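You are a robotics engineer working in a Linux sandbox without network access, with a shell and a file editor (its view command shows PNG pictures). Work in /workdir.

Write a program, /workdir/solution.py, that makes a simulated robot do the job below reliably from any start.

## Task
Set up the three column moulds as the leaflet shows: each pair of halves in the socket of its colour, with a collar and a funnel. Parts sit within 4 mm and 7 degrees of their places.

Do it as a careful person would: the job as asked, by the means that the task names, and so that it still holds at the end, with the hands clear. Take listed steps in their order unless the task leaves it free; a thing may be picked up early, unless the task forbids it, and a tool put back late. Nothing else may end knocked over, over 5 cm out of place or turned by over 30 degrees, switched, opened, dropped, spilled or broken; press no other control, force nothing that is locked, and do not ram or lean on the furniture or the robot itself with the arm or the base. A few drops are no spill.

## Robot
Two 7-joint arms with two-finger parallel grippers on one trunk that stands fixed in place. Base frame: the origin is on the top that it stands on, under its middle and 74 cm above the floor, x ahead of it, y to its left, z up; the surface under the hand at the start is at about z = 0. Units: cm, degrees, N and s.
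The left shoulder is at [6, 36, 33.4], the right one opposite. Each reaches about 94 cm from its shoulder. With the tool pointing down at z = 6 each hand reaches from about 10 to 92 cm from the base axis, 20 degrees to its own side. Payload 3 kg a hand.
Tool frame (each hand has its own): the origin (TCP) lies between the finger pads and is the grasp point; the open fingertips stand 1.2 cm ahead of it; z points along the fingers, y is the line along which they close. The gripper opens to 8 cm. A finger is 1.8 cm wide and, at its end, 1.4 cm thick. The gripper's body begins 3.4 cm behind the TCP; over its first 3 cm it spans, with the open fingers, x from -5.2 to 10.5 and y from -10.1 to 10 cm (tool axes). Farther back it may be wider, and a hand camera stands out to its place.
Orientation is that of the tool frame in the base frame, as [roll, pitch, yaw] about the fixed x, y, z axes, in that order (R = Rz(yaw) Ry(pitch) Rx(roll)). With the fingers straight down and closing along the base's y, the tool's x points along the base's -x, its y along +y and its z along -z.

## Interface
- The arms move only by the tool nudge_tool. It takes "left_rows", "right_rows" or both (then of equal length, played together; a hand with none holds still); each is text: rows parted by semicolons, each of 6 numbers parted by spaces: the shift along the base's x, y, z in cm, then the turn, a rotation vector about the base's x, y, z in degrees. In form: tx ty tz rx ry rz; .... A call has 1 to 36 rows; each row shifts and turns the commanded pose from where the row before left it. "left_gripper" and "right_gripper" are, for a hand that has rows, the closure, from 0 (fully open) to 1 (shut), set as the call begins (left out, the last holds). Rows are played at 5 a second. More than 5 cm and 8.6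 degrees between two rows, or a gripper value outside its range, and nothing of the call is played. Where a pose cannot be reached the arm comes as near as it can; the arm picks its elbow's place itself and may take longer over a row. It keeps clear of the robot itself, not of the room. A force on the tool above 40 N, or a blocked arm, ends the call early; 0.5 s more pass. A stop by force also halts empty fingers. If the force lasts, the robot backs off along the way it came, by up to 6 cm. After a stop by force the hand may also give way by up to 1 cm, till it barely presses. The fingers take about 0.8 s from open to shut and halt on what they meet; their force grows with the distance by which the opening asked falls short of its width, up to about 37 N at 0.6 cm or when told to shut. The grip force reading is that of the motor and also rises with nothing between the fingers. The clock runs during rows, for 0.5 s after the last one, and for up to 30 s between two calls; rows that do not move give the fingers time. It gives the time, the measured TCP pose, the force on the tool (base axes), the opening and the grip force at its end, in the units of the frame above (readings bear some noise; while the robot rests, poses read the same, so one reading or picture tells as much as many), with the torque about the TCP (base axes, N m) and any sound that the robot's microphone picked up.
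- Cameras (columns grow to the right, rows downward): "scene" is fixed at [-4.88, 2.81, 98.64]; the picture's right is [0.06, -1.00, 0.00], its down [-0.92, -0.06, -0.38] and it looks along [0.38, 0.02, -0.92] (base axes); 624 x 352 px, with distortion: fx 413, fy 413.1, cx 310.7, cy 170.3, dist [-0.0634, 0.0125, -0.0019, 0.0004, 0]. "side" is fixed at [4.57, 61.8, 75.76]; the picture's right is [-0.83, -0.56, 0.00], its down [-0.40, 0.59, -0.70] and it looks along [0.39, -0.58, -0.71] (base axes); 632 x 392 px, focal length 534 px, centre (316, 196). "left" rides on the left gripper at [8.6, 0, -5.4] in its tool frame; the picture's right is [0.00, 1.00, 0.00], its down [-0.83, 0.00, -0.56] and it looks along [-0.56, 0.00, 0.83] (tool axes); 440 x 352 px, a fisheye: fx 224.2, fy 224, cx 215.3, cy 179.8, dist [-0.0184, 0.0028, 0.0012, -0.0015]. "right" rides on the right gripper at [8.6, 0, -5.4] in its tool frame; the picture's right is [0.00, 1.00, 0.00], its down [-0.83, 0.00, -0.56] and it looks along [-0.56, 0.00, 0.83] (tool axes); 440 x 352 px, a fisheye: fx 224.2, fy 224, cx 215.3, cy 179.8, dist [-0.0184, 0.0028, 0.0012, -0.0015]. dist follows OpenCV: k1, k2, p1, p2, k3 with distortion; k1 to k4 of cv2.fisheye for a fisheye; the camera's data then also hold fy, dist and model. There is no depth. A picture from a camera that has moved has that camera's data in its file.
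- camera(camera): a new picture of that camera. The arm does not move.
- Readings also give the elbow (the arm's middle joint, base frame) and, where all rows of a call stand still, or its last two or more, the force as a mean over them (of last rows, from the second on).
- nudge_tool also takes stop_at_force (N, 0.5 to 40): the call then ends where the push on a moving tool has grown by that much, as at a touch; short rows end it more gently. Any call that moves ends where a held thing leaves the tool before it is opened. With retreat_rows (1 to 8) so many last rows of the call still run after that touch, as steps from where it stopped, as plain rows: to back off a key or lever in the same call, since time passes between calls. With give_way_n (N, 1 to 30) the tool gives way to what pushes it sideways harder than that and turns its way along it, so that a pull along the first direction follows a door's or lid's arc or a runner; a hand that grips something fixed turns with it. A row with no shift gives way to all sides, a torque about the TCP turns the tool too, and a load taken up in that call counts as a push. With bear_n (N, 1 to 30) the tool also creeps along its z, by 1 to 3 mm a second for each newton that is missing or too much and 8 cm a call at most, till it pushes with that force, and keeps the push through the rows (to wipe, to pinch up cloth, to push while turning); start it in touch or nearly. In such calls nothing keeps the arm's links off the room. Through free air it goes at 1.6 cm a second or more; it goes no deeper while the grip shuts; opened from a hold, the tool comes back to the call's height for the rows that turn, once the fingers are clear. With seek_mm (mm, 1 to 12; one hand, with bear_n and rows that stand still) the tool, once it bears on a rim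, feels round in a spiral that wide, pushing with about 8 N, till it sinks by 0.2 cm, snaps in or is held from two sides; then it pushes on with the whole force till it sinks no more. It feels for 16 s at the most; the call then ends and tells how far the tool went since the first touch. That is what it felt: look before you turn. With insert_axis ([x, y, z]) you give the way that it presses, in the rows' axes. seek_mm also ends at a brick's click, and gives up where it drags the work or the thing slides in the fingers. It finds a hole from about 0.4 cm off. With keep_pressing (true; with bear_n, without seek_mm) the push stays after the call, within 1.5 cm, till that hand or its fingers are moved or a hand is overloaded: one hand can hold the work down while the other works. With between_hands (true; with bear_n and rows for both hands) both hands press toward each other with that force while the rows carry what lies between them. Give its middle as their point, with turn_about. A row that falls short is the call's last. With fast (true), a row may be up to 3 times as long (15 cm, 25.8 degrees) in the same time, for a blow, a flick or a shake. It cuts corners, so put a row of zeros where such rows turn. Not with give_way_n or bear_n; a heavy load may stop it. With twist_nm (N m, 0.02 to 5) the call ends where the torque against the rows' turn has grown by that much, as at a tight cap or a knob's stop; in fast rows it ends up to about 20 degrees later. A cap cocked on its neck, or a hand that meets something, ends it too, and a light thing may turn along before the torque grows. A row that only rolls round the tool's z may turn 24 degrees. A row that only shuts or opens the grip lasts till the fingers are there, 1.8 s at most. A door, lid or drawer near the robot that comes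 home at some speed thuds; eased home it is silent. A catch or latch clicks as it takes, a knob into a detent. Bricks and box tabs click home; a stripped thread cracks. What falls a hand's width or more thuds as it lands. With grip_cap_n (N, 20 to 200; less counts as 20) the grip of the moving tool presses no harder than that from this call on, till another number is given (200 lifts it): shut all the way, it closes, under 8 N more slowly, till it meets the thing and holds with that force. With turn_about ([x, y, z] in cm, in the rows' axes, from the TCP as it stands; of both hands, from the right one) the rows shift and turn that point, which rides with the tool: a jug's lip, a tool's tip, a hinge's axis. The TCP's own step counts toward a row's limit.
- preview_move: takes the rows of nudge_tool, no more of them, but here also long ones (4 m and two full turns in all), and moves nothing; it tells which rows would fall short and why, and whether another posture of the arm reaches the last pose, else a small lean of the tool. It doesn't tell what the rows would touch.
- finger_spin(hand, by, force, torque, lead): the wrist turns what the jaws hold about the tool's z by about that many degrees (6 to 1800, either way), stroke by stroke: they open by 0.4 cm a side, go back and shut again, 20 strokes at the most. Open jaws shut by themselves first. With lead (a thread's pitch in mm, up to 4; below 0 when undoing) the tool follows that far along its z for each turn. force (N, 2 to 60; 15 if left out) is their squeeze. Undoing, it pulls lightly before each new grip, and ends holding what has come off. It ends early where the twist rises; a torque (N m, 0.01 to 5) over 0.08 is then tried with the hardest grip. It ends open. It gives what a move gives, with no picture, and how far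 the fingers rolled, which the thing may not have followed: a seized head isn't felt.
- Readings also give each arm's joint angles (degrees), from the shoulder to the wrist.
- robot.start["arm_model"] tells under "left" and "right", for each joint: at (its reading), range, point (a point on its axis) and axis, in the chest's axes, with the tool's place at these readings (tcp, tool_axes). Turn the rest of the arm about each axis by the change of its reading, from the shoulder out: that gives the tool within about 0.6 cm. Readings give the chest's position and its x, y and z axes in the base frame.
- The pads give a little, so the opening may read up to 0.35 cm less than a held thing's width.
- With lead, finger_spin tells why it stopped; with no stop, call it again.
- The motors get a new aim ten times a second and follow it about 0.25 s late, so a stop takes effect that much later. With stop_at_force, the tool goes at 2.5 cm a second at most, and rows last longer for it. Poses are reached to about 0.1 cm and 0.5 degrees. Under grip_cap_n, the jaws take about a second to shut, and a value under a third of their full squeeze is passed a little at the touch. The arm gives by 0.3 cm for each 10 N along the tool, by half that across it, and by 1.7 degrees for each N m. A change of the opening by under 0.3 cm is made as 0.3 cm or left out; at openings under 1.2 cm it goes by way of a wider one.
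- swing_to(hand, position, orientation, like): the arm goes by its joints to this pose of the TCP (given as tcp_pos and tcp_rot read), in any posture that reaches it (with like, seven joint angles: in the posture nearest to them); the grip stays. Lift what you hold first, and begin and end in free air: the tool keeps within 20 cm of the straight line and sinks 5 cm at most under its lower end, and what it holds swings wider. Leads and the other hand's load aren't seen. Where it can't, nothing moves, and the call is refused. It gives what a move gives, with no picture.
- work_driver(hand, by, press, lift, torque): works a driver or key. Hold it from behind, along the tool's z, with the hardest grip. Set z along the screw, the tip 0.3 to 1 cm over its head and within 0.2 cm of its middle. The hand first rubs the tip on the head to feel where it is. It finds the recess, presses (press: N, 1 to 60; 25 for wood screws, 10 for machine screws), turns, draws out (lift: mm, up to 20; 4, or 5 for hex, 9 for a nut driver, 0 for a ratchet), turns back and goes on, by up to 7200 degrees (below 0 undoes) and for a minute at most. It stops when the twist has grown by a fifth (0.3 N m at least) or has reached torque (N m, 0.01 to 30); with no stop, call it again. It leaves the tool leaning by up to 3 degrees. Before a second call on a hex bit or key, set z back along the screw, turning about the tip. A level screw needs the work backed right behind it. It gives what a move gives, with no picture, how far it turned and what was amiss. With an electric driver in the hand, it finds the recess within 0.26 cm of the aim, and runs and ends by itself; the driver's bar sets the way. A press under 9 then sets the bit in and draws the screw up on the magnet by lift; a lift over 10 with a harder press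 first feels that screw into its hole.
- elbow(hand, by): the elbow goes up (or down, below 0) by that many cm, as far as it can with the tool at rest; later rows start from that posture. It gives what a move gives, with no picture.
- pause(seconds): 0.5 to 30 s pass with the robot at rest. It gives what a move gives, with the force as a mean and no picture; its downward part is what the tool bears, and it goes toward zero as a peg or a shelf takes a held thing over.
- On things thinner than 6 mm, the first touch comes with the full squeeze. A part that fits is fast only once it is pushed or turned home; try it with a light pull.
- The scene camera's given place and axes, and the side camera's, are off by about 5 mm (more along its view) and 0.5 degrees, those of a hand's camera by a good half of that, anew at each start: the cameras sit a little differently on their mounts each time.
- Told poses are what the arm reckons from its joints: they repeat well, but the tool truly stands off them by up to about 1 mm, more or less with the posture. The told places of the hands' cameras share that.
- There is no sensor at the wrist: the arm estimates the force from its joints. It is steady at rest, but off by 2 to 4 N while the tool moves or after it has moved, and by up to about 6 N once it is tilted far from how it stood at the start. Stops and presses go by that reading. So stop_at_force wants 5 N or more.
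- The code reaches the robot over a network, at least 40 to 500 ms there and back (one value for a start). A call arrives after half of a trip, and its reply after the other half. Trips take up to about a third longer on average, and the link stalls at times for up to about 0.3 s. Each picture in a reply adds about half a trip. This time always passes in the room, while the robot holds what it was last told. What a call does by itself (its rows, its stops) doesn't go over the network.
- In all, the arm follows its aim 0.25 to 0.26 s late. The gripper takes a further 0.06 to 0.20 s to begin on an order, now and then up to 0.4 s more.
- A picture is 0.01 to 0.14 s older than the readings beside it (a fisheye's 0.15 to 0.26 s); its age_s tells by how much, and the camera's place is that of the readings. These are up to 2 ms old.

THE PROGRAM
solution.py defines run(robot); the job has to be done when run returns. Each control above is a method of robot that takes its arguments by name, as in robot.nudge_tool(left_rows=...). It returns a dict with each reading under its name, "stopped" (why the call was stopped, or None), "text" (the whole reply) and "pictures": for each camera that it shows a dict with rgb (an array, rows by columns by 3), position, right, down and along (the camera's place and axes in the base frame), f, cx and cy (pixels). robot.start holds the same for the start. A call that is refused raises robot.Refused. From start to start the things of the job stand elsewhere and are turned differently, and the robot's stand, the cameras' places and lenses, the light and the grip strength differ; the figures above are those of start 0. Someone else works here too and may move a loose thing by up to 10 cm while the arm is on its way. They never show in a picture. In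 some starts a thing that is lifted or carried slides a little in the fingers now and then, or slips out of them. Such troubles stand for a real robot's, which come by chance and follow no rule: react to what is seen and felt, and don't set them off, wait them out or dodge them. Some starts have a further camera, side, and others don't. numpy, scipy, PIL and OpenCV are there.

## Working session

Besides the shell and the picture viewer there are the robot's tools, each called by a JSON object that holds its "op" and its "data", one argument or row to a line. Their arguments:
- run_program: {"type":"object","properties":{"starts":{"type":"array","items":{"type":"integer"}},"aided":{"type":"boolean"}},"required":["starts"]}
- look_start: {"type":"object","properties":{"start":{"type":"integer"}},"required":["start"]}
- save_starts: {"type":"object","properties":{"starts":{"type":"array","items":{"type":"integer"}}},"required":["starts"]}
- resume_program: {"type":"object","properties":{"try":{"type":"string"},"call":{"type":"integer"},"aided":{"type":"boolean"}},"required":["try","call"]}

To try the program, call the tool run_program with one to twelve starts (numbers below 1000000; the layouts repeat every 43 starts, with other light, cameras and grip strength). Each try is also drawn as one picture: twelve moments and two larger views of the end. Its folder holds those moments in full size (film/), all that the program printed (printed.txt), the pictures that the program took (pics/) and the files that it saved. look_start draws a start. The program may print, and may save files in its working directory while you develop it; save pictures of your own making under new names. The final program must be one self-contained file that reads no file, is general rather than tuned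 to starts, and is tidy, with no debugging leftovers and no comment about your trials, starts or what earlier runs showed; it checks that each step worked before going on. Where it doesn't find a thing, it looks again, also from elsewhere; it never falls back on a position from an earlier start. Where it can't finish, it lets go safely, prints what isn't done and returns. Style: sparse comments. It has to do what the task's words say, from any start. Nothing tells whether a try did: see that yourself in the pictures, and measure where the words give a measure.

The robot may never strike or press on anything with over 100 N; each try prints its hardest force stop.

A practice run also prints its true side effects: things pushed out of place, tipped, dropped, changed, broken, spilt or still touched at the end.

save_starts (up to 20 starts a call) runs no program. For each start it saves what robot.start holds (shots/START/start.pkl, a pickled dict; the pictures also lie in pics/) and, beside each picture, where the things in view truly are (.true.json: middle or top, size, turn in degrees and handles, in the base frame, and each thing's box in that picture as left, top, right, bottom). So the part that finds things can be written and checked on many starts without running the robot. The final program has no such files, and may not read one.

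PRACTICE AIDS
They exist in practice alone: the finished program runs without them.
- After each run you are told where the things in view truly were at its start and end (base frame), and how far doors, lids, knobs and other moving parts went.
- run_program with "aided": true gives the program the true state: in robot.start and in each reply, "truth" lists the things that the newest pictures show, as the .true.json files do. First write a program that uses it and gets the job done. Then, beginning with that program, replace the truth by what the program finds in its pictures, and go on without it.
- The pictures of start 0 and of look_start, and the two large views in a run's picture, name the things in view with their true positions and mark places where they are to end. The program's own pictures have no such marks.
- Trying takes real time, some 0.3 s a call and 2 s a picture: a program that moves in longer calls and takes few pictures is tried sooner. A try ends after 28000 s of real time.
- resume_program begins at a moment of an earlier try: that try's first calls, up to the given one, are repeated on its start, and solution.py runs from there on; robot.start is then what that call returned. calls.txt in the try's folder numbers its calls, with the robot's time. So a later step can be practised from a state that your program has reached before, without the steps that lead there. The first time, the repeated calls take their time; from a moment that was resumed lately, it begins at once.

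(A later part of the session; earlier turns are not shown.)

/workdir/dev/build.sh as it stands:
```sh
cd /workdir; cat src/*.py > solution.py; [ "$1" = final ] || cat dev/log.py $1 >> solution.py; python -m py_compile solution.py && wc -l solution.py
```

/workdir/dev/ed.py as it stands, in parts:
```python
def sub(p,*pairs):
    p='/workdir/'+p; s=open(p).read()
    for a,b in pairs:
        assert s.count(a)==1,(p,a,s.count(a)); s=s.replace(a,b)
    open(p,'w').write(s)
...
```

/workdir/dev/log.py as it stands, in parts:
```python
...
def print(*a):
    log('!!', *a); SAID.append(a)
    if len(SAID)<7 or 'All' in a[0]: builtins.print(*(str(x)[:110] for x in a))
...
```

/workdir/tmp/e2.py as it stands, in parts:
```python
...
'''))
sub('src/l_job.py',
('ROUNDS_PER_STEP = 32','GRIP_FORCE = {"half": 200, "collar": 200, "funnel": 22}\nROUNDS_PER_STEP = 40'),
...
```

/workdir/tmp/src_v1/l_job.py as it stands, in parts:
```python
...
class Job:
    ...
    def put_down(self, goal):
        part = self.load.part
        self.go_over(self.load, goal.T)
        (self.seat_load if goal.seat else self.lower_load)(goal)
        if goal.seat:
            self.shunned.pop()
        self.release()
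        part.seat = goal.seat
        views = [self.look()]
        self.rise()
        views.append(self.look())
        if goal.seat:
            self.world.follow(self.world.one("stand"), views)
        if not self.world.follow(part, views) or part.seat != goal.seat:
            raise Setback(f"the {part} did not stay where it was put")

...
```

```bash
cd /workdir && cat src/j_world.py src/k_plan.py; grep -n '!!' tmp/p5.out | head; awk 'length>120{print FILENAME": "FNR}' src/*.py
```

```text
# ---------------------------------------------------------------- what is known of the table

STEPS = [(kind, colour) for kind in ("half", "collar", "funnel") for colour in COLOURS]
FIXTURES = ("stand", "leaflet", "tray", "rack")
# The agreement from which a thing counts as found, and from which a part's pose needs no second guess.
SURE = {"half": 0.42, "collar": 0.55, "funnel": 0.43, **dict.fromkeys(FIXTURES, 0.35)}
WELL_FITTED = {"half": 0.52, "collar": 0.66, "funnel": 0.62}
UNKNOWN_HEIGHT, HALF_HEIGHT = 27, 12.2
# Parts are put no farther to either side than this, to keep them off the table's edges.
WORK_WIDTH = 34


class World:
    def __init__(self):
        self.things, self.held, self.hints, self.overview, self.farthest = [], None, [], [], 0

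    def one(self, kind):
        return next((thing for thing in self.things if thing.kind == kind), None)

    def loose(self):
        return [thing for thing in self.things if thing.kind in EXTENT and not thing.seat]

    def seated(self, kind, colour):
        return [thing for thing in self.things if thing.kind == kind and thing.seat == colour]

    def undone(self):
        return [step for step in STEPS if len(self.seated(*step)) < 1 + (step[0] == "half")]

    def steps_for(self, part):
        return [(kind, colour) for kind, colour in self.undone() if kind == part.kind and part.colour in (None, colour)]

    def foreseen(self, step):
        """The table as it will be when the step's turn comes."""
        earlier, later = self.undone()[:self.undone().index(step)], copy.copy(self)
        used = [part for part in self.loose() if set(self.steps_for(part)) <= set(earlier)]
        later.things = [thing for thing in self.things if thing not in used]
        for kind, colour in earlier if self.one("stand") else ():
            for T in seats(kind, colour, self.one("stand"))[:1 + (kind == "half")]:
                later.things.append(Thing(kind, colour if kind == "half" else None, T, colour))
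        return later

    def missing(self):
        known = Counter((thing.kind, thing.colour) for thing in self.things + [self.held] if thing)
        return Counter({**{(kind, None): 1 for kind in FIXTURES}, **PART_COUNT}) - known

    def wall(self):
        """The nearest that the wall can be: some way behind the leaflet, and behind every part that was seen."""
        usual = self.one("leaflet").T[0, 3] + 12 if self.one("leaflet") else 62
        return box((max(usual, self.farthest + 1), 100), 90, (0, 150))

    def solids(self, *but):
        return [TABLE, self.wall()] + solids_of(thing for thing in self.things if thing not in but)

    def tall(self):
        return [self.wall()] + solids_of(thing for thing in self.things if thing.kind == "leaflet")

    def top(self, but=None):
        if not self.one("leaflet"):
            return UNKNOWN_HEIGHT
        tops = [height_range(t.solids())[1] for t in self.things if t is not but and t.kind != "leaflet"]
        return max(tops + [HALF_HEIGHT if self.missing() else STAND_TOP])

    def work_space(self, hand):
        standing = [(t.T, np.array(EXTENT[t.kind])) for t in self.things
                    if t.kind in EXTENT and height_range(t.solids())[1] > 5.5]
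        return Space(hand, PARK, self.tall() + standing, 5)

    def hover(self, tool, part, T):
        """The height to which the tool must rise till the hand and a part that it holds at T clear all else."""
        low, high = height_range(placed(T, SOLIDS[part.kind]))
        lowest = height_range(placed(tool, HAND_BODY + finger_boxes(8)))[0] - 1
        return tool[2, 3] + max(self.top(part) - min(low, lowest), high - lowest) + 2.7

    def judge(self, part):
        """Notes the column, if any, on which the part is in its place."""
        self.farthest = max(self.farthest, apply(part.T, MESHES[part.kind, part.colour].skin)[:, 0].max())
        part.seat = None
        for colour in ([part.colour] if part.colour else COLOURS) if self.one("stand") else ():
            distance, angle = apart(np.array(seats(part.kind, colour, self.one("stand"))), part.T)
            if part.kind == "funnel":
                angle = np.degrees(np.arccos(part.T[2, 2].clip(-1, 1)))
            if ((distance < 0.36) & (angle < 5)).any():
                part.seat = colour

    def shift_seated(self, before):
        for part in self.things:
            if part.seat:
                part.T = self.one("stand").T @ np.linalg.solve(before, part.T)

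    def follow(self, thing, views):
        """Fits the thing anew; tells whether the views, as far as they show its place, still show it there."""
        others, before = self.things, thing.T
        if thing.kind in EXTENT:
            best_fit(thing, [before], views, others, (5, 3.5, 2.5, 1.5, 1.5))
            settle(thing, views, others, before)
            if thing.score < WELL_FITTED[thing.kind]:
                kept, thing.T = (thing.score, thing.T), before
                polish(thing, views, others)
                settle(thing, views, others)
                if thing.score < kept[0] + 0.08:
                    thing.score, thing.T = kept
        elif agreement(thing, views, others)[1] < 45:
            return True
        else:
            fit(thing, views, others, UPRIGHT, (6, 4, 3, 2, 1.5))
            thing.score = agreement(thing, views, others)[0]
        if thing.score < SURE[thing.kind] - 0.1:
            thing.T = before
            in_plain_view = thing.kind in FIXTURES or agreement(thing, views, others)[1] > 45
            if in_plain_view or presence(thing, views, others) < 0.65:
                return False
        if thing.kind == "stand":
            self.shift_seated(before)
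        elif thing.kind in EXTENT:
            self.judge(thing)
        return True

    def track(self, part, views):
        """Corrects a seated part's pose a little; tells whether the views, as far as they show it, agree."""
        before = part.T
        fit(part, views, self.things, (0.1, 0.1, 0.01, 0.15, 0.15, 0.3))
        if agreement(part, views, self.things)[0] < 0.25 or apart(before, part.T)[0] > 0.4:
            part.T = before
        return presence(part, views, self.things) > 0.3

    def covered(self, part):
        above = {"half": "collar", "collar": "funnel"}.get(part.kind)
        return bool(part.seat and self.seated(above, part.seat))

    def displaced_things(self, view):
        """The things that the view ought to show well, and does not show where they were."""
        def gone(thing):
            if thing.kind in EXTENT:
                return not self.covered(thing) and presence(thing, [view], self.things) < 0.2
            trial, others = copy.copy(thing), [other for other in self.things if other is not thing]
            fit(trial, [view], others, (0.1, 0.1, 0.05, 0.5, 0.5, 1))
            score, count = agreement(trial, [view], others)
            return count > 45 and score < 0.15

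        return [t for t in self.things if np.linalg.norm(t.T[:3, 3] - view.camera[:3, 3]) < 36 and gone(t)]

    def review(self, views, fixtures):
        """Drops the fixtures, or else the parts, that the views do not bear out."""
        for thing in [t for t in self.things[::-1] if (t.kind in FIXTURES) == fixtures]:
            near = best_views(views, thing.T[:3, 3], 5, 48)
            if len(near) > 1 and not self.covered(thing) and agreement(thing, near, self.things)[1] > 60:
                steady = (thing.seat and self.track(thing, near)
                          and agreement(thing, near, self.things)[0] > SURE[thing.kind])
                if not steady and not self.follow(thing, near):
                    self.things.remove(thing)

    def find_fixtures(self, views, kinds):
        kinds = [kind for kind in kinds if not self.one(kind)]
        found = evidence(views, COLOURS + ("white", "wood")) if kinds else None
        for kind in kinds:
            fixture = find_fixture(kind, found, views, self.things)
            if fixture.score > SURE[kind]:
                self.things.append(fixture)

    def update(self, views):
        """Checks what is known against the views, and searches them for what is missing."""
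        stand = self.one("stand")
        self.review(views, True)
        self.find_fixtures(views, FIXTURES)
        if stand and self.one("stand") not in (stand, None):
            self.shift_seated(stand.T)
        self.review(views, False)
        self.hints = []
        sorts = {sort: count for sort, count in self.missing().items() if sort[0] in EXTENT}
        materials = [colour or {"collar": "dark"}.get(kind, kind) for kind, colour in sorts]
        found = evidence(views, materials) if sorts else None
        for ((kind, colour), count), material in zip(sorts.items(), materials):
            for part in find_parts(kind, colour, count, found[material], views, self.things)[:count]:
                plain = part.T[2, 2] > 0.98 or len(best_views(views, part.T[:3, 3], 2, 29)) == 2
                if part.score > (SURE if plain else WELL_FITTED)[kind]:
                    self.judge(part)
                    self.things.append(part)
                else:
                    self.hints.append(part.T[:2, 3])

    def free_spots(self, near):
        """Places on the bare table with room round them, the handiest first."""
        spots = grid(np.arange(16, 45, 2), np.arange(-WORK_WIDTH, WORK_WIDTH + 1, 2), 0)
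        room = point_gap(spots, solids_of(self.things) + FEET + FOOT_ZONES)
        cost = np.linalg.norm(spots - near * (1, 1, 0), axis=1) / 12 + np.maximum(11 - room, 0) / 1.5
        cost += np.linalg.norm(spots - (30, 0, 0), axis=1) / 12
        patch, chosen = grid(np.arange(-4, 5), np.arange(-4, 5), 0), []
        for spot in spots[[i for i in np.argsort(cost) if room[i] > 4]]:
            if len(chosen) < 8 and all(np.linalg.norm(spot - other) > 6 + len(chosen) for other in chosen):
                views = best_views(self.overview, spot, 5)
                if any(sample(v.likeness["table"], v.project(spot + patch)).mean() > 0.93 for v in views):
                    chosen.append(spot)
        return chosen

# ---------------------------------------------------------------- planning

# seat: the column that the part goes to, or None where it is only set aside.
Goal = namedtuple("Goal", "cost T seat")
Pick = namedtuple("Pick", "hand part grasp")
# The ways in which a part can be set on the table, with their costs. A funnel tips from the last one onto its side.
RESTS = {"half": [(0, pose((0, 0, 5.5))), (22, pose((0, 0, 0.9), (90, 0, 0))), (22, pose((0, 0, 0.9), (-90, 0, 0)))],
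         "collar": [(0, pose((0, 0, 0.8))), (0, pose((0, 0, 0.8), (180, 0, 0)))],
         "funnel": [(0, pose((0, 0, 2.25)))]
                   + [(cost, pose((0, 0, z), (lean, 0, 0)) @ spin("z", a))
                      for cost, z, lean in ((8, 1.85, 64), (14, 2.4, 88), (22, 3.05, 112)) for a in range(0, 360, 30)]}


def tilt_cost(down):
    """For a tool whose z axis points down by this much."""
    lean = np.degrees(np.arccos(np.clip(down, -1, 1)))
    return np.where(lean < 56, (lean / 20) ** 2, np.inf)


def heading_of(part):
    axis = part.T[:, 2] if part.kind == "funnel" else min(part.T.T[:2], key=lambda axis: abs(axis[2]))
    return np.degrees(np.arctan2(axis[1], axis[0])) if abs(axis[2]) < 0.98 else 0


def squared(tool):
    """A tool's pose on a flat-sided part, once the pads have turned the part square to them."""
    closing = tool[:3, 1]
    axis = max(np.vstack([np.eye(3), -np.eye(3)]), key=lambda axis: axis @ closing)
    return displaced(tool, (0, 0, 0), unit(np.cross(closing, axis)) * np.degrees(np.arccos(min(axis @ closing, 1))))


def free_pinches(part):
    """Grasps, fit only for setting it aside, where the pads meet the part squarely as it lies."""
    shape = MESHES[part.kind, part.colour]
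    points = apply(part.T, np.vstack([shape.skin, shape.edges.points]))
    closings = heading_of(part) + np.arange(0, 180, 15)
    for closing, lean, roll in itertools.product(closings, (0, 20, -20, 35, -35, 50, -50), (0, 20, -20)):
        tools = spin("z", closing - 90) @ spin("x", roll) @ pinch((0, 0, 0), 90, lean)
        across, held = spin("z", closing + 90)[:3, 0], np.linalg.solve(part.T, tools[0])
        skew = np.degrees(np.arcsin(abs(held[2, 1]))) if part.kind == "funnel" else apart(held, squared(held))[1]
        cost = 10 + abs(lean) / 12 + abs(roll) / 4 + skew / 2
        lowest = max(points[:, 2].min(), 0) + tip_depth(lean) + 0.25
        places = [part.T[:3, 3] * (1, 1, 0) + across * a + (0, 0, z)
                  for a in np.arange(-2, 2.1, 0.5) for z in np.arange(lowest, points[:, 2].max() + 1, 0.6)[-5:]]
        x, y, z = np.moveaxis((points - np.array(places).reshape(-1, 1, 3)) @ tools[0, :3, :3], -1, 0)
        pad, finger = (abs(x) < 0.65) & (abs(z - 0.2) < 0.75), (abs(x) < 0.95) & (z < 1.25)
        (high, low), (most, least) = ((np.where(on, y, -9).max(1), np.where(on, y, 9).min(1)) for on in (pad, finger))
        for i in np.flatnonzero((most - high < 0.1) & (low - least < 0.1) & (abs(high - low - 3.5) < 2)):
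            width, middle = most[i] - least[i], places[i] + tools[0, :3, 1] * (most[i] + least[i]) / 2
            for tool in displaced(tools, middle):
                yield Grasp(cost, np.linalg.solve(part.T, tool), width, width + 0.9, False)


def shoves(part):
    for heading, closing, lean in itertools.product(range(0, 360, 15), range(0, 180, 15), (0, 25, -25)):
        along = spin("z", heading_of(part) + heading)[:3, 0]
        cost = np.abs(np.sin(np.radians([2 * heading, 2 * closing]))) @ (5, 2) + abs(lean) / 12
        tools = pinch((*part.T[:2, 3], tip_depth(lean) + 0.3), heading_of(part) + closing, lean)
        while box_gap(placed(tools[0], finger_boxes(0)), part.solids()) < 0.4:
            tools = displaced(tools, -0.3 * along)
        for tool, distance in itertools.product(np.linalg.solve(part.T, tools), (3, 6, 9, 13)):
            yield Grasp(cost + distance / 3, tool, 0, 0, False, distance * along)


def clear_of(part, T, tool):
    """The tool pose, drawn back square to its closing line till the fingertips are a little above a part at T."""
    height = max(mesh_heights(part, T)[1] - height_range(placed(tool, finger_boxes(5)[::3]))[0] + 1, 0.5)
    back = (0, 0, 1) - tool[:3, 1] * tool[2, 1]
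    return displaced(tool, back * height / back[2])


def clearance_cost(part, T, grasp, solids):
    """How tight it is for the hand to come down to a part at T, and to shut and open there."""
    tool = T @ grasp.tool
    if point_gap(apply(T, MESHES[part.kind, part.colour].edges.points), placed(tool, HAND_BODY)).min() < 0.4:
        return np.inf
    clear = clear_of(part, T, tool)
    way = [tool, *line(tool, clear, 1), *(raised(clear, height) for height in (2, 5, 9))]
    fingers, gaps = finger_boxes(grasp.opening) + finger_boxes(grasp.width - 0.3)[::3], []
    for boxes, least, obstacles in ((fingers, 0.08, solids + FOOT_ZONES), (HAND_BODY, 0.45, solids),
                                    (HAND_CORE, 0.25, FOOT_ZONES)):
        gaps.append(box_gap([b for at in way for b in placed(at, boxes)], obstacles) - least)
        if gaps[-1] < 0:
            return np.inf
    return np.maximum((0.4, 1.2, 0.4) - np.array(gaps), 0) @ (5, 3, 5)


def way_down(world, pick, T):
    """The tool poses by which the hand comes down from free air to a part at T."""
    tool = T @ pick.grasp.tool
    clear = clear_of(pick.part, T, tool)
    return np.array([raised(clear, max(world.hover(tool, pick.part, T) - clear[2, 3], 0.5)), clear, tool])


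def cheapest(candidates):
    """Yields (cost, item) from the cheapest on. A candidate is (cost, item, further costs worked out on demand)."""
    queue = [(cost, index, item, more) for index, (cost, item, more) in enumerate(candidates) if np.isfinite(cost)]
    heapq.heapify(queue)
    while queue:
        cost, index, item, more = heapq.heappop(queue)
        extra = next(more, None)
        if extra is None:
            yield cost, item
        elif np.isfinite(extra):
            heapq.heappush(queue, (cost + extra, index, item, more))


class Planner:
    """Chooses the hand, the part, the grasp and the goal of one carry. shunned: (hand, tool pose) of failed tries."""

    def __init__(self, world, body, shunned):
        self.world, self.body, self.shunned, self.known = world, body, shunned, {}
        self.joints = {hand: body.joints(hand) for hand in HANDS}
        self.spaces = {hand: world.work_space(hand) for hand in HANDS}

    def remembered(self, function, *arguments):
        key = (function.__name__,) + tuple(np.round(a, 2).tobytes() if isinstance(a, np.ndarray) else id(a)
                                           for a in arguments)
            self.known[key] = function(*arguments), arguments
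        return self.known[key][0]

    def room(self, part, grasp, T):
        return clearance_cost(part, T, grasp, self.world.solids(part))

    def reach(self, hand, way):
        failures = sum(h == hand and apart(T, way[-1])[0] < 2 and np.abs(np.diag(T.T @ way[-1])[1:3]).min() > 0.93
                       for h, T in self.shunned)
        return self.spaces[hand].entry(way, self.joints[hand])[0] + 5 * failures - 1.5

    def costs_at(self, pick, T):
        hand, part, grasp = pick
        yield self.remembered(self.room, part, grasp, T)
        yield self.remembered(self.reach, hand, way_down(self.world, pick, T))

    def costs_to(self, pick, goal):
        yield from self.costs_at(pick, goal.T)
        if not goal.seat:
            later = self.remembered(self.at_turn, pick.part, 0)
            yield later.remembered(later.onward, pick.part, goal.T)

    def at_turn(self, part, which):
        """A planner for the time of the first (0) or last (-1) step that may use the part."""
        steps = self.world.steps_for(part)
        return Planner(self.world.foreseen(steps[which]), self.body, self.shunned) if steps else self

    def hemmed_in(self, part, T):
        """Whether there is hardly a plain way to take the part from T."""
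        picks = (Pick(hand, part, grasp) for grasp in GRASPS[part.kind] for hand in HANDS
                 if np.isfinite(tilt_cost(-T[2] @ grasp.tool[:, 2])))
        usable = (pick for pick in picks if all(np.isfinite(cost) for cost in self.costs_at(pick, T)))
        return len(list(itertools.islice(usable, 6))) < 6

    def final_picks(self, part):
        """(cost, pick) for the grasps that are fit to seat the part; those known to reach its seat cost least."""
        def costs(pick):
            yield (self.goal_for(pick, goals) or [np.inf])[0]

        goals = [goal for step in self.world.steps_for(part)[:1] for goal in self.seat_goals(*step)]
        picks = [Pick(hand, part, grasp) for hand in HANDS for grasp in GRASPS[part.kind] if grasp.fits]
        best = list(itertools.islice(cheapest((pick.grasp.cost, pick, costs(pick)) for pick in picks), 24))
        return ([(min(cost - best[0][0], 12), pick) for cost, pick in best]
                + [(36 + tilt_cost(abs(pick.grasp.tool[2, 2])) / 2, pick) for pick in picks])

    def onward(self, part, T):
        """How awkward it is to take the part up again from T, to seat it or at least to set it upright."""
        picks = [(cost + tilt_cost(-T[2] @ pick.grasp.tool[:, 2]), pick, self.costs_at(pick, T))
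                 for cost, pick in self.remembered(self.final_picks, part)]
        found = cheapest(sorted(picks, key=lambda entry: entry[0])[:40])
        return np.clip(next(found, [np.inf])[0] / 2 - 3, 0, 35)

    def goal_for(self, pick, goals):
        """(cost, goal) of the best of the goals for this grasp, or None."""
        goals = [goal for goal in goals if pick.grasp.fits or not goal.seat]
        poses = np.array([goal.T for goal in goals]).reshape(-1, 4, 4)
        costs = tilt_cost(-poses[:, 2] @ pick.grasp.tool[:, 2]) + apart(pick.part.T, poses)[1] / 180 if goals else ()
        found = cheapest((goal.cost + cost, goal, self.costs_to(pick, goal)) for goal, cost in zip(goals, costs))
        return next(found, None)

    def pick_for(self, parts, goals):
        """(cost, pick) of the best way to take one of the parts so that it can go to one of the goals, or None."""
        if not goals:
            return None
        ups, costs = np.array([goal.T[2] for goal in goals]), np.array([goal.cost for goal in goals])
        picks, plans = [], []
        for part in parts:
            grasps = GRASPS[part.kind]
            for grasp in [g for g in grasps if g.fits] if goals[0].seat else grasps + list(free_pinches(part)):
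                ahead = (costs + tilt_cost(-ups @ grasp.tool[:, 2])).min()
                cost = grasp.cost + tilt_cost(-part.T[2] @ grasp.tool[:, 2]) + ahead
                for pick in (Pick(hand, part, grasp) for hand in HANDS):
                    parked = travel(self.joints[pick.hand], PARK) < 10
                    picks.append((cost + 1.5 * parked, (pick, ahead), self.costs_at(pick, part.T)))
        for cost, (pick, ahead) in itertools.islice(cheapest(picks), 400 if goals[0].seat else 80):
            if len(plans) > 11 or any(total < cost + 0.5 for total, _ in plans):
                break
            best = self.goal_for(pick, goals)
            plans += [(cost - ahead + best[0], pick)] if best else []
        return min(plans, key=lambda plan: plan[0], default=None)

    def pick_to_move(self, part):
        return self.pick_for([part], self.rest_goals(part, part.T))

    def pick_to_shove(self, part):
        """(cost, pick) of the best way to push a part along the table to where it can be taken, or None."""
        def costs(pick):
            way = line(part.T, displaced(part.T, pick.grasp.shove), 1.5)
            outward = abs(way[-1][1, 3]) > max(WORK_WIDTH, abs(part.T[1, 3]) + 0.5)
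            blocked = box_gap([b for T in way for b in placed(T, SOLIDS[part.kind])], others) < -0.1
            yield np.inf if outward or blocked else 0
            for T in (part.T, *way[::-2]):
                yield from (cost / 2 for cost in self.costs_at(pick, T))
            yield 30 * self.remembered(self.hemmed_in, part, way[-1])

        others = solids_of(thing for thing in self.world.things if thing is not part) + FEET + [self.world.wall()]
        grasps = shoves(part) if mesh_heights(part, part.T)[0] < 0.4 else ()
        picks = [Pick(hand, part, grasp) for grasp in grasps for hand in HANDS]
        return next(cheapest((pick.grasp.cost, pick, costs(pick)) for pick in picks), None)

    def seat_goals(self, kind, colour):
        taken, stand = [part.T for part in self.world.seated(kind, colour)], self.world.one("stand")
        return [Goal(0, T, colour) for T in (seats(kind, colour, stand) if stand else ())
                if all(apart(T, other)[0] > 0.9 for other in taken)]

    def rest_goals(self, part, T):
        """Places on the table for the part, in its own ways of resting or else turned as it lay at T."""
        others, goals = solids_of(t for t in self.world.things if t is not part), []
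        as_it_lay = displaced(T, (*-T[:2, 3], -mesh_heights(part, T)[0]))
        upside_down = part.kind != "collar" and T[2, 2] < -0.9
        rests = RESTS[part.kind] + [(70 if upside_down else 26, as_it_lay)]
        for rank, spot in enumerate(self.world.free_spots(part.T[:3, 3])):
            for turned in pose(spot, np.outer(np.arange(0, 360, 30), (0, 0, 1))):
                for cost, T in rests:
                    if point_gap(apply(turned @ T, CORNERS * EXTENT[part.kind]), others).min() > 2:
                        goals.append(Goal(cost + rank / 2, turned @ T, None))
        return goals
```

```bash
cd /workdir && cat dev/log.py dev/sum.sh; cat tmp/st.py; cat dev/ed.py
```

```text
# ================= DEV ONLY
import time, pickle, builtins, traceback
np.set_printoptions(suppress=True, precision=2, linewidth=200)
LOG = open('log.txt', 'w'); SHOTS = []; TRUTH = [None]; T0 = time.time()
NAMES={'column stand':'stand','shell holder':'rack','funnel holder':'tray','column mould leaflet':'leaflet','column collar':'collar','pouring funnel':'funnel'}
def log(*a): builtins.print(*a, file=LOG, flush=True)
SAID=[]
def print(*a):
    log('!!', *a); SAID.append(a)
    if len(SAID)<7 or 'All' in a[0]: builtins.print(*(str(x)[:110] for x in a))
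def yaw_of(T): return np.degrees(np.arctan2(T[1,0],T[0,0]))
def err(p):
    c=[t for t in TRUTH[0] or [] if ('half' if 'half' in t['name'] else NAMES.get(t['name']))==p.kind and (not p.colour or p.colour in t['name'])]
    if not c: return ''
    t=min(c,key=lambda t:np.linalg.norm(t['centre']-p.T[:3,3]));dy=(yaw_of(p.T)-t['yaw']+180)%360-180
    if p.kind in('collar','rack','tray'): dy=(dy+90)%180-90
    if p.kind=='funnel': dy=0
    d=p.T[:3,3]-t['centre']
    if p.kind not in EXTENT: d[2]=0
    return f"ERR {d} y{dy:.1f} true tilt {t['tilt']}"
def desc(p): return f"{p} {p.T[:3,3]} yaw {yaw_of(p.T):.1f} tilt {np.degrees(np.arccos(p.T[2,2].clip(-1,1))):.1f} s{p.score:.2f} {p.seat or ''}"
def wrap(cls, name, after):
    f = getattr(cls, name)
    def g(self, *a, **k):
        t=time.time(); r = f(self, *a, **k); after(self, r, time.time()-t, *a); return r
    setattr(cls, name, g)
def picture(self, hand):
    if time.time()-T0>2700: raise RuntimeError('dev time limit')
    self.state = self.robot.pause(seconds=0.5)
    r = self.robot.camera(camera=hand); TRUTH[0] = r.get('truth'); pic = dict(r['pictures'][hand])
    import sys
    tag = sys._getframe(2).f_code.co_name + '<' + sys._getframe(3).f_code.co_name
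    SHOTS.append(dict(tag=tag, hand=hand, pic=pic, state={k:v for k,v in self.state.items() if k not in('pictures','truth','text')}, truth=r.get('truth')))
    log(f"  shot {len(SHOTS)-1} {tag} t{self.state['time_s']} {hand} {self.state[hand+'_tcp_pos']} gap {self.opening(hand)}")
    return pic
Body.picture = picture
def st(b,h): return f"{b.state[h+'_tcp_pos']} F{b.state[h+'_ft_force']} gap {b.opening(h)} margin {joint_margin(b.joints(h)):.0f} {(b.state['stopped'] or '')[:60]}"
wrap(Body,'feel',lambda s,r,t,h,*T: log('  feel',st(s,h),'left',difference(s.tool(h),T[-1])[0]))
wrap(Body,'grip',lambda s,r,t,h,o: log('  grip',o,st(s,h),s.state[h+'_grasp_force']))
_move=Body.move
def move(s,h,*T,**k):
    try: _move(s,h,*T,**k)
    except Setback: log('  MOVE FAILED',st(s,h),difference(s.tool(h),T[-1]),s.joints(h),s.state['text'][:300]); raise
Body.move=move
_hop=Body.hop
def hop(s,h,q):
    _hop(s,h,q)
    if travel(s.joints(h),q)>15: log('  HOP OFF',s.joints(h),q)
Body.hop=hop
wrap(World,'follow',lambda s,r,t,p,v: log('    follow',len(v),'' if r else 'FAILED',desc(p),err(p)))
wrap(World,'track',lambda s,r,t,p,v: log('    track',len(v),'' if r else 'FAILED',desc(p),np.round(agreement(p,v,s.things),2),err(p)))
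wrap(World,'update',lambda s,r,t,v: log(f'UPDATE {len(v)} views {t:.0f}s missing',dict(s.missing()),'hints',s.hints,''.join('\n      '+desc(p) for p in s.things)))
wrap(Job,'look_at_load',lambda s,r,t,*a: log('    held',desc(s.load.part),'grasp',s.load.grasp.tool[:3,3],err(s.load.part)))
wrap(Job,'choose_pick',lambda s,r,t,*a: log('PICK',a,r.hand,desc(r.part),'w',r.grasp.width,'at',r.grasp.tool[:3,3],'lean',lean_of(r.grasp.tool).round(),lean_of(r.part.T@r.grasp.tool).round(),f'{t:.1f}s'))
wrap(Job,'choose_goal',lambda s,r,t,*a: log('GOAL',r.seat,r.T[:3,3],'tilt',lean_of(r.T).round(),'lean',lean_of(r.T@s.load.grasp.tool).round(),f'{t:.1f}s'))
wrap(Job,'aim',lambda s,r,t,g,v: log('    aim',[np.linalg.solve(s.world.one('stand').T,T)[:3,3] for T in r]))
STATES=[]
def snap(cls,name):
    f=getattr(cls,name)
    def g(s,*a):
        w=s.world; L=s.load
        STATES.append(dict(name=name,args=a,shot=len(SHOTS),things=[(t.kind,t.colour,t.T,t.seat,t.score) for t in w.things],state={k:v for k,v in s.body.state.items() if k not in('pictures','truth','text')},
            eyes={h:e.T for h,e in s.eyes.items()},hand=s.hand,shunned=list(s.shunned),origin=s.origin,jams=s.mishaps,load=L and (L.hand,(L.part.kind,L.part.colour,L.part.T),tuple(L.grasp))))
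        log(f'state {len(STATES)-1}')
        return f(s,*a)
    setattr(cls,name,g)
for n in('choose_pick','choose_goal','recover'): snap(Job,n)
_run=run
def run(robot):
    swing_to=robot.swing_to
    try: _run(robot)
    except Exception: log(traceback.format_exc()); builtins.print('CRASH')
    finally:
        log('END real',round(time.time()-T0)); pickle.dump(SHOTS,open('shots.pkl','wb')); pickle.dump(STATES,open('states.pkl','wb'))
# usage: sum.sh NNN
for d in /workdir/runs/$1_*; do echo "== $(basename $d) picks $(grep -c ^PICK $d/log.txt) $(grep ^END $d/log.txt)"; grep -E "^!!|Error|HOP OFF" $d/log.txt | cut -c1-130 | uniq -c | head -${2:-12}; done
import glob,re,pickle,sys,numpy as np,collections
res=collections.defaultdict(list)
for d in sorted(sum((glob.glob(f'runs/{p}_*') for p in sys.argv[1:]),[])):
    try: L=open(d+'/log.txt').read().split('\n'); S=pickle.load(open(d+'/states.pkl','rb'))
    except Exception: continue
    st=None
    for i,l in enumerate(L):
        if l.startswith('state '): st=int(l.split()[1])
        if l.startswith('GOAL') and not l.startswith('GOAL None'):
            s=S[st]; kind=s['load'][1][0]; tool=s['load'][2][1]; col=l.split()[1]
            second=kind=='half' and any(t[0]=='half' and t[3]==col for t in s['things'])
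            j=i+1; n=0; ok=False; feels=0
            while j<len(L) and not L[j].startswith(('state','!!')):
                if L[j].startswith('  feel'): feels+=1
                if L[j].startswith('  grip'): ok=True; break
                j+=1
            if feels<3: continue
            cam=tool[:3,3]+tool[:3,0]*8.6
            side='' if kind!='half' else 'groove' if cam[1]<-4 else 'back' if cam[1]>4 else 'side'
            res[kind,second,side].append((feels-1)//2 if ok else 9)
for k,v in sorted(res.items()): print(k,sorted(collections.Counter(v).items()))
def sub(p,*pairs):
    p='/workdir/'+p; s=open(p).read()
    for a,b in pairs:
        assert s.count(a)==1,(p,a,s.count(a)); s=s.replace(a,b)
    open(p,'w').write(s)
def between(p,a,b,new):
    p='/workdir/'+p; s=open(p).read(); i=s.index(a); j=s.index(b,i) if b else len(s)
    open(p,'w').write(s[:i]+new+s[j:])
```

```bash
cd /workdir && python - <<'E'
import sys; sys.path.insert(0,'dev')
from ed import sub
sub('src/l_job.py',('f"the {part} did not stay where it was put"','f"the {part} is not seen where it was put"'))
E
sh dev/build.sh; python -c "print([s%43 for s in (407,450,354,379,356,493)])"
```

```text
2080 solution.py
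[20, 20, 10, 35, 12, 20]
```

{"op": "run_program", "data": {
  "starts": [407,450,354,379,356,493],
  "aided": true
}}

```text
start 407: the program ran to its end; ended at 762 s after 523 calls; force stops 0; side effects: none; picture: runs/040_start407/film.png
truly, at the start (base frame, cm): column stand middle [21.8, -2.4, 1.7], turned 16.0 degrees; green column half middle [21.9, 31.1, 6.3], turned -90.0 degrees; green column half middle [27.5, 23.9, 6.3], turned -90.0 degrees; column collar middle [21.9, -19.9, 2.4], turned -90.0 degrees; pouring funnel middle [18.3, -32.7, 2.3], turned -159.0 degrees; yellow column half middle [21.9, 23.9, 6.3], turned 90.0 degrees; yellow column half middle [33.1, 31.1, 6.3], turned -90.0 degrees; column collar middle [28.5, -19.9, 2.4], turned -90.0 degrees; pouring funnel middle [28.5, -27.3, 2.6], turned 90.0 degrees; purple column half middle [27.5, 31.1, 6.3], turned 90.0 degrees; purple column half middle [33.1, 23.9, 6.3], turned 90.0 degrees; column collar middle [35.1, -19.9, 2.4], turned -90.0 degrees; pouring funnel middle [35.1, -27.3, 2.6], turned 90.0 degrees; masking tape middle [61.5, -44.0, 1.3], turned 90.0 degrees; ball of twine middle [63.0, 49.0, 3.5], turned 120.0 degrees; column mould leaflet middle [51.1, 6.6, 13.3], turned -92.0 degrees
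truly, at the end (base frame, cm): column stand middle [21.8, -2.4, 1.7], turned 16.0 degrees; green column half middle [13.5, -3.9, 6.7], turned 16.0 degrees; green column half middle [14.0, -5.7, 6.7], turned -163.0 degrees; column collar middle [21.8, -2.4, 11.2], turned 17.0 degrees; pouring funnel middle [29.9, -0.1, 13.2], turned -166.0 degrees; yellow column half middle [21.6, -1.5, 6.7], turned 17.0 degrees; yellow column half middle [22.1, -3.3, 6.7], turned -163.0 degrees; column collar middle [30.0, -0.1, 11.2], turned -164.0 degrees; pouring funnel middle [21.8, -2.5, 13.2], turned 99.0 degrees; purple column half middle [29.7, 0.9, 6.7], turned 16.0 degrees; purple column half middle [30.2, -0.9, 6.7], turned -164.0 degrees; column collar middle [13.7, -4.8, 11.2], turned -163.0 degrees; pouring funnel middle [13.7, -4.8, 13.2], turned 75.0 degrees
All three moulds are set up.

start 450: the program ran to its end; ended at 768 s after 499 calls; force stops 0; side effects: none; picture: runs/040_start450/film.png
truly, at the start (base frame, cm): column stand middle [21.8, -2.4, 1.7], turned 16.0 degrees; green column half middle [21.9, 31.1, 6.3], turned -90.0 degrees; green column half middle [27.5, 23.9, 6.3], turned -90.0 degrees; column collar middle [21.9, -19.9, 2.4], turned -90.0 degrees; pouring funnel middle [18.3, -32.7, 2.3], turned -159.0 degrees; yellow column half middle [21.9, 23.9, 6.3], turned 90.0 degrees; yellow column half middle [33.1, 31.1, 6.3], turned -90.0 degrees; column collar middle [28.5, -19.9, 2.4], turned -90.0 degrees; pouring funnel middle [28.5, -27.3, 2.6], turned 90.0 degrees; purple column half middle [27.5, 31.1, 6.3], turned 90.0 degrees; purple column half middle [33.1, 23.9, 6.3], turned 90.0 degrees; column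 collar middle [35.1, -19.9, 2.4], turned -90.0 degrees; pouring funnel middle [35.1, -27.3, 2.6], turned 90.0 degrees; masking tape middle [61.5, -44.0, 1.3], turned 90.0 degrees; column mould leaflet middle [51.1, 6.6, 13.3], turned -92.0 degrees; ball of twine middle [63.0, 49.0, 3.5], turned 120.0 degrees
truly, at the end (base frame, cm): column stand middle [21.8, -2.4, 1.7], turned 16.0 degrees; green column half middle [13.4, -4.0, 6.7], turned 16.0 degrees; green column half middle [14.0, -5.7, 6.7], turned -164.0 degrees; column collar middle [30.0, 0.0, 11.2], turned -163.0 degrees; pouring funnel middle [30.0, 0.0, 13.2], turned -149.0 degrees; yellow column half middle [21.6, -1.5, 6.7], turned 16.0 degrees; yellow column half middle [22.1, -3.3, 6.7], turned -164.0 degrees; column collar middle [21.9, -2.4, 11.2], turned -164.0 degrees; pouring funnel middle [21.8, -2.4, 13.2], turned 83.0 degrees; purple column half middle [29.8, 0.8, 6.7], turned 16.0 degrees; purple column half middle [30.3, -0.9, 6.7], turned -164.0 degrees; column collar middle [13.7, -4.8, 11.2], turned -163.0 degrees; pouring funnel middle [13.7, -4.9, 13.2], turned 75.0 degrees
All three moulds are set up.

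start 354: the program ran to its end; ended at 982 s after 596 calls; force stops 0; side effects: none; picture: runs/040_start354/film.png
truly, at the start (base frame, cm): column stand middle [23.2, -0.9, 1.7], turned 44.0 degrees; green column half middle [16.9, 31.1, 6.3], turned -90.0 degrees; green column half middle [22.5, 23.9, 6.3], turned -90.0 degrees; column collar middle [16.9, -19.9, 2.4], turned -90.0 degrees; pouring funnel middle [16.9, -27.3, 2.6], turned 90.0 degrees; yellow column half middle [16.9, 23.9, 6.3], turned 90.0 degrees; yellow column half middle [28.1, 31.1, 6.3], turned -90.0 degrees; column collar middle [23.5, -19.9, 2.4], turned -90.0 degrees; pouring funnel middle [23.5, -27.3, 2.6], turned 90.0 degrees; purple column half middle [22.5, 31.1, 6.3], turned 90.0 degrees; purple column half middle [28.1, 23.9, 6.3], turned 90.0 degrees; column collar middle [30.1, -19.9, 2.4], turned -90.0 degrees; pouring funnel middle [30.1, -27.3, 2.6], turned 90.0 degrees; masking tape middle [56.5, -44.0, 1.3], turned 90.0 degrees; column mould leaflet middle [47.2, 3.8, 13.3], turned -90.0 degrees; ball of twine middle [58.0, 49.0, 3.5], turned 120.0 degrees
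truly, at the end (base frame, cm): column stand middle [23.2, -0.9, 1.7], turned 44.0 degrees; green column half middle [16.5, -6.3, 6.7], turned 44.0 degrees; green column half middle [17.7, -7.6, 6.7], turned -136.0 degrees; column collar middle [29.2, 5.0, 11.2], turned -136.0 degrees; pouring funnel middle [29.3, 5.1, 13.2], turned 173.0 degrees; yellow column half middle [22.6, -0.3, 6.7], turned 44.0 degrees; yellow column half middle [23.9, -1.6, 6.7], turned -136.0 degrees; column collar middle [17.2, -6.9, 11.2], turned -136.0 degrees; pouring funnel middle [23.2, -1.0, 13.2], turned 105.0 degrees; purple column half middle [28.6, 5.7, 6.7], turned 44.0 degrees; purple column half middle [29.9, 4.4, 6.7], turned -136.0 degrees; column collar middle [23.3, -0.9, 11.2], turned -136.0 degrees; pouring funnel middle [17.2, -6.9, 13.2], turned 92.0 degrees
All three moulds are set up.

start 379: the program ran to its end; ended at 923 s after 587 calls; force stops 0; side effects: none; picture: runs/040_start379/film.png
truly, at the start (base frame, cm): column stand middle [25.6, 1.9, 1.7], turned 112.0 degrees; green column half middle [16.9, 31.1, 6.3], turned -90.0 degrees; green column half middle [22.5, 23.9, 6.3], turned -90.0 degrees; column collar middle [16.9, -19.9, 2.4], turned -90.0 degrees; pouring funnel middle [16.9, -27.3, 2.6], turned 90.0 degrees; yellow column half middle [16.9, 23.9, 6.3], turned 90.0 degrees; yellow column half middle [28.1, 31.1, 6.3], turned -90.0 degrees; column collar middle [23.5, -19.9, 2.4], turned -90.0 degrees; pouring funnel middle [23.5, -27.3, 2.6], turned 90.0 degrees; purple column half middle [22.5, 31.1, 6.3], turned 90.0 degrees; purple column half middle [28.1, 23.9, 6.3], turned 90.0 degrees; column collar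 middle [33.6, -16.8, 1.9], turned -162.0 degrees; pouring funnel middle [30.1, -27.3, 2.6], turned 90.0 degrees; masking tape middle [56.5, -44.0, 1.3], turned 90.0 degrees; ball of twine middle [58.0, 49.0, 3.5], turned 120.0 degrees; column mould leaflet middle [47.5, 2.0, 13.3], turned -90.0 degrees
truly, at the end (base frame, cm): column stand middle [25.6, 1.9, 1.7], turned 112.0 degrees; green column half middle [27.9, -6.4, 6.7], turned 112.0 degrees; green column half middle [29.6, -5.7, 6.7], turned -68.0 degrees; column collar middle [22.4, 9.7, 11.2], turned 112.0 degrees; pouring funnel middle [22.3, 9.7, 13.2], turned 90.0 degrees; yellow column half middle [24.7, 1.5, 6.7], turned 112.0 degrees; yellow column half middle [26.4, 2.2, 6.7], turned -68.0 degrees; column collar middle [28.7, -6.1, 11.2], turned -69.0 degrees; pouring funnel middle [25.5, 1.9, 13.2], turned 93.0 degrees; purple column half middle [21.6, 9.4, 6.7], turned 112.0 degrees; purple column half middle [23.3, 10.1, 6.7], turned -69.0 degrees; column collar middle [25.6, 1.9, 11.2], turned -68.0 degrees; pouring funnel middle [28.8, -6.1, 13.2], turned 106.0 degrees
Setback: the right hand did not get there: stopped in row 3 (right hand): the held thing left the tool; the co
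All three moulds are set up.

start 356: the program ran to its end; ended at 900 s after 606 calls; force stops 0; side effects: none; picture: runs/040_start356/film.png
truly, at the start (base frame, cm): column stand middle [27.9, -1.8, 1.7], turned -5.0 degrees; green column half middle [21.9, 31.1, 6.3], turned -90.0 degrees; green column half middle [27.5, 23.9, 6.3], turned -90.0 degrees; column collar middle [21.6, -20.2, 2.4], turned -98.0 degrees; pouring funnel middle [18.8, -35.0, 1.8], turned -179.0 degrees; yellow column half middle [21.9, 23.9, 6.3], turned 90.0 degrees; yellow column half middle [21.9, 18.9, 5.5], turned 5.0 degrees; column collar middle [28.2, -21.0, 2.4], turned -98.0 degrees; pouring funnel middle [27.2, -28.4, 2.6], turned 82.0 degrees; purple column half middle [27.5, 31.1, 6.3], turned 90.0 degrees; purple column half middle [33.1, 23.9, 6.3], turned 90.0 degrees; column collar middle [38.8, -19.7, 1.8], turned -79.0 degrees; pouring funnel middle [33.7, -29.3, 2.6], turned 82.0 degrees; masking tape middle [61.5, -44.0, 1.3], turned 90.0 degrees; column mould leaflet middle [53.7, 3.3, 13.3], turned -89.0 degrees; funnel holder middle [27.7, -24.6, 0.8], turned -98.0 degrees
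truly, at the end (base frame, cm): column stand middle [27.9, -1.8, 1.7], turned -5.0 degrees; green column half middle [19.5, -0.1, 6.7], turned -5.0 degrees; green column half middle [19.3, -1.9, 6.7], turned 175.0 degrees; column collar middle [19.4, -1.0, 11.2], turned 175.0 degrees; pouring funnel middle [36.4, -2.5, 13.2], turned 79.0 degrees; yellow column half middle [28.0, -0.9, 6.7], turned -5.0 degrees; yellow column half middle [27.8, -2.7, 6.7], turned 175.0 degrees; column collar middle [27.9, -1.9, 11.2], turned 175.0 degrees; pouring funnel middle [19.4, -1.1, 13.2], turned 79.0 degrees; purple column half middle [36.5, -1.6, 6.7], turned -5.0 degrees; purple column half middle [36.3, -3.4, 6.7], turned 175.0 degrees; column collar middle [36.5, -2.5, 11.2], turned 175.0 degrees; pouring funnel middle [27.9, -1.8, 13.2], turned 78.0 degrees
Setback: the left hand did not get there: stopped in row 5 (left hand): the held thing left the tool; the comm
Setback: the collar is not where it was
Setback: the funnel is not where it was
All three moulds are set up.

start 493: the program ran to its end; ended at 768 s after 500 calls; force stops 0; side effects: none; picture: runs/040_start493/film.png
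truly, at the start (base frame, cm): column stand middle [21.8, -2.4, 1.7], turned 16.0 degrees; green column half middle [21.9, 31.1, 6.3], turned -90.0 degrees; green column half middle [27.5, 23.9, 6.3], turned -90.0 degrees; column collar middle [21.9, -19.9, 2.4], turned -90.0 degrees; pouring funnel middle [18.3, -32.7, 2.3], turned -159.0 degrees; yellow column half middle [21.9, 23.9, 6.3], turned 90.0 degrees; yellow column half middle [33.1, 31.1, 6.3], turned -90.0 degrees; column collar middle [28.5, -19.9, 2.4], turned -90.0 degrees; pouring funnel middle [28.5, -27.3, 2.6], turned 90.0 degrees; purple column half middle [27.5, 31.1, 6.3], turned 90.0 degrees; purple column half middle [33.1, 23.9, 6.3], turned 90.0 degrees; column collar middle [35.1, -19.9, 2.4], turned -90.0 degrees; pouring funnel middle [35.1, -27.3, 2.6], turned 90.0 degrees; masking tape middle [61.5, -44.0, 1.3], turned 90.0 degrees; column mould leaflet middle [51.1, 6.6, 13.3], turned -92.0 degrees; ball of twine middle [63.0, 49.0, 3.5], turned 120.0 degrees
truly, at the end (base frame, cm): column stand middle [21.8, -2.4, 1.7], turned 16.0 degrees; green column half middle [13.5, -3.9, 6.7], turned 16.0 degrees; green column half middle [13.9, -5.7, 6.7], turned -164.0 degrees; column collar middle [21.9, -2.4, 11.2], turned -163.0 degrees; pouring funnel middle [29.9, 0.0, 13.2], turned -169.0 degrees; yellow column half middle [21.6, -1.5, 6.7], turned 17.0 degrees; yellow column half middle [22.1, -3.3, 6.7], turned -163.0 degrees; column collar middle [30.0, 0.0, 11.2], turned 16.0 degrees; pouring funnel middle [21.9, -2.5, 13.2], turned 78.0 degrees; purple column half middle [29.8, 0.9, 6.7], turned 16.0 degrees; purple column half middle [30.2, -0.9, 6.7], turned -164.0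 degrees; column collar middle [13.7, -4.8, 11.2], turned -164.0 degrees; pouring funnel middle [13.7, -4.8, 13.2], turned 99.0 degrees
All three moulds are set up.
```

```bash
cd /workdir && sh dev/sum.sh 040; sh dev/build.sh final; grep -n "DEV\|truth\|pickle\|open(" solution.py; python -m pyflakes solution.py 2>&1 | head; cp solution.py tmp/final_v2.py; rm -rf tmp/src_v2; cp -r src tmp/src_v2
```

```text
== 040_start354 picks 14 END real 1009
      1   HOP OFF [ 36.8  -1.5   9.5 119.6 -50.3  32.7 -79.1] [ 13.73  -1.67  32.36 119.55 -49.43  32.4  -79.63]
      1   HOP OFF [  41.3    1.5   26.6  127.5   21.8   61.4 -124.7] [  54.64    1.31   13.09  127.46   22.4    61.65 -125.06]
      1 !! All three moulds are set up.
== 040_start356 picks 19 END real 914
      1 !! Setback: the left hand did not get there: stopped in row 5 (left hand): the held thing left the tool; the commanded pose is now
      1 !! Setback: the collar is not where it was
      1 !! Setback: the funnel is not where it was
      1 !! All three moulds are set up.
== 040_start379 picks 15 END real 935
      1 !! Setback: the right hand did not get there: stopped in row 3 (right hand): the held thing left the tool; the commanded pose is n
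      1   HOP OFF [  54.5   -2.5   14.4  131.7    8.9   58.2 -137.9] [  68.75   -2.5     0.17  131.82    8.36   58.03 -137.37]
      1 !! All three moulds are set up.
== 040_start407 picks 12 END real 797
      1   HOP OFF [ 37.7  -1.5   8.7 119.6 -50.7  32.8 -79.1] [ 13.82  -1.76  32.27 119.68 -49.48  32.22 -79.49]
      1 !! All three moulds are set up.
== 040_start450 picks 12 END real 790
      1 !! All three moulds are set up.
== 040_start493 picks 12 END real 801
      1 !! All three moulds are set up.
2004 solution.py
python3.13: No module named pyflakes
```

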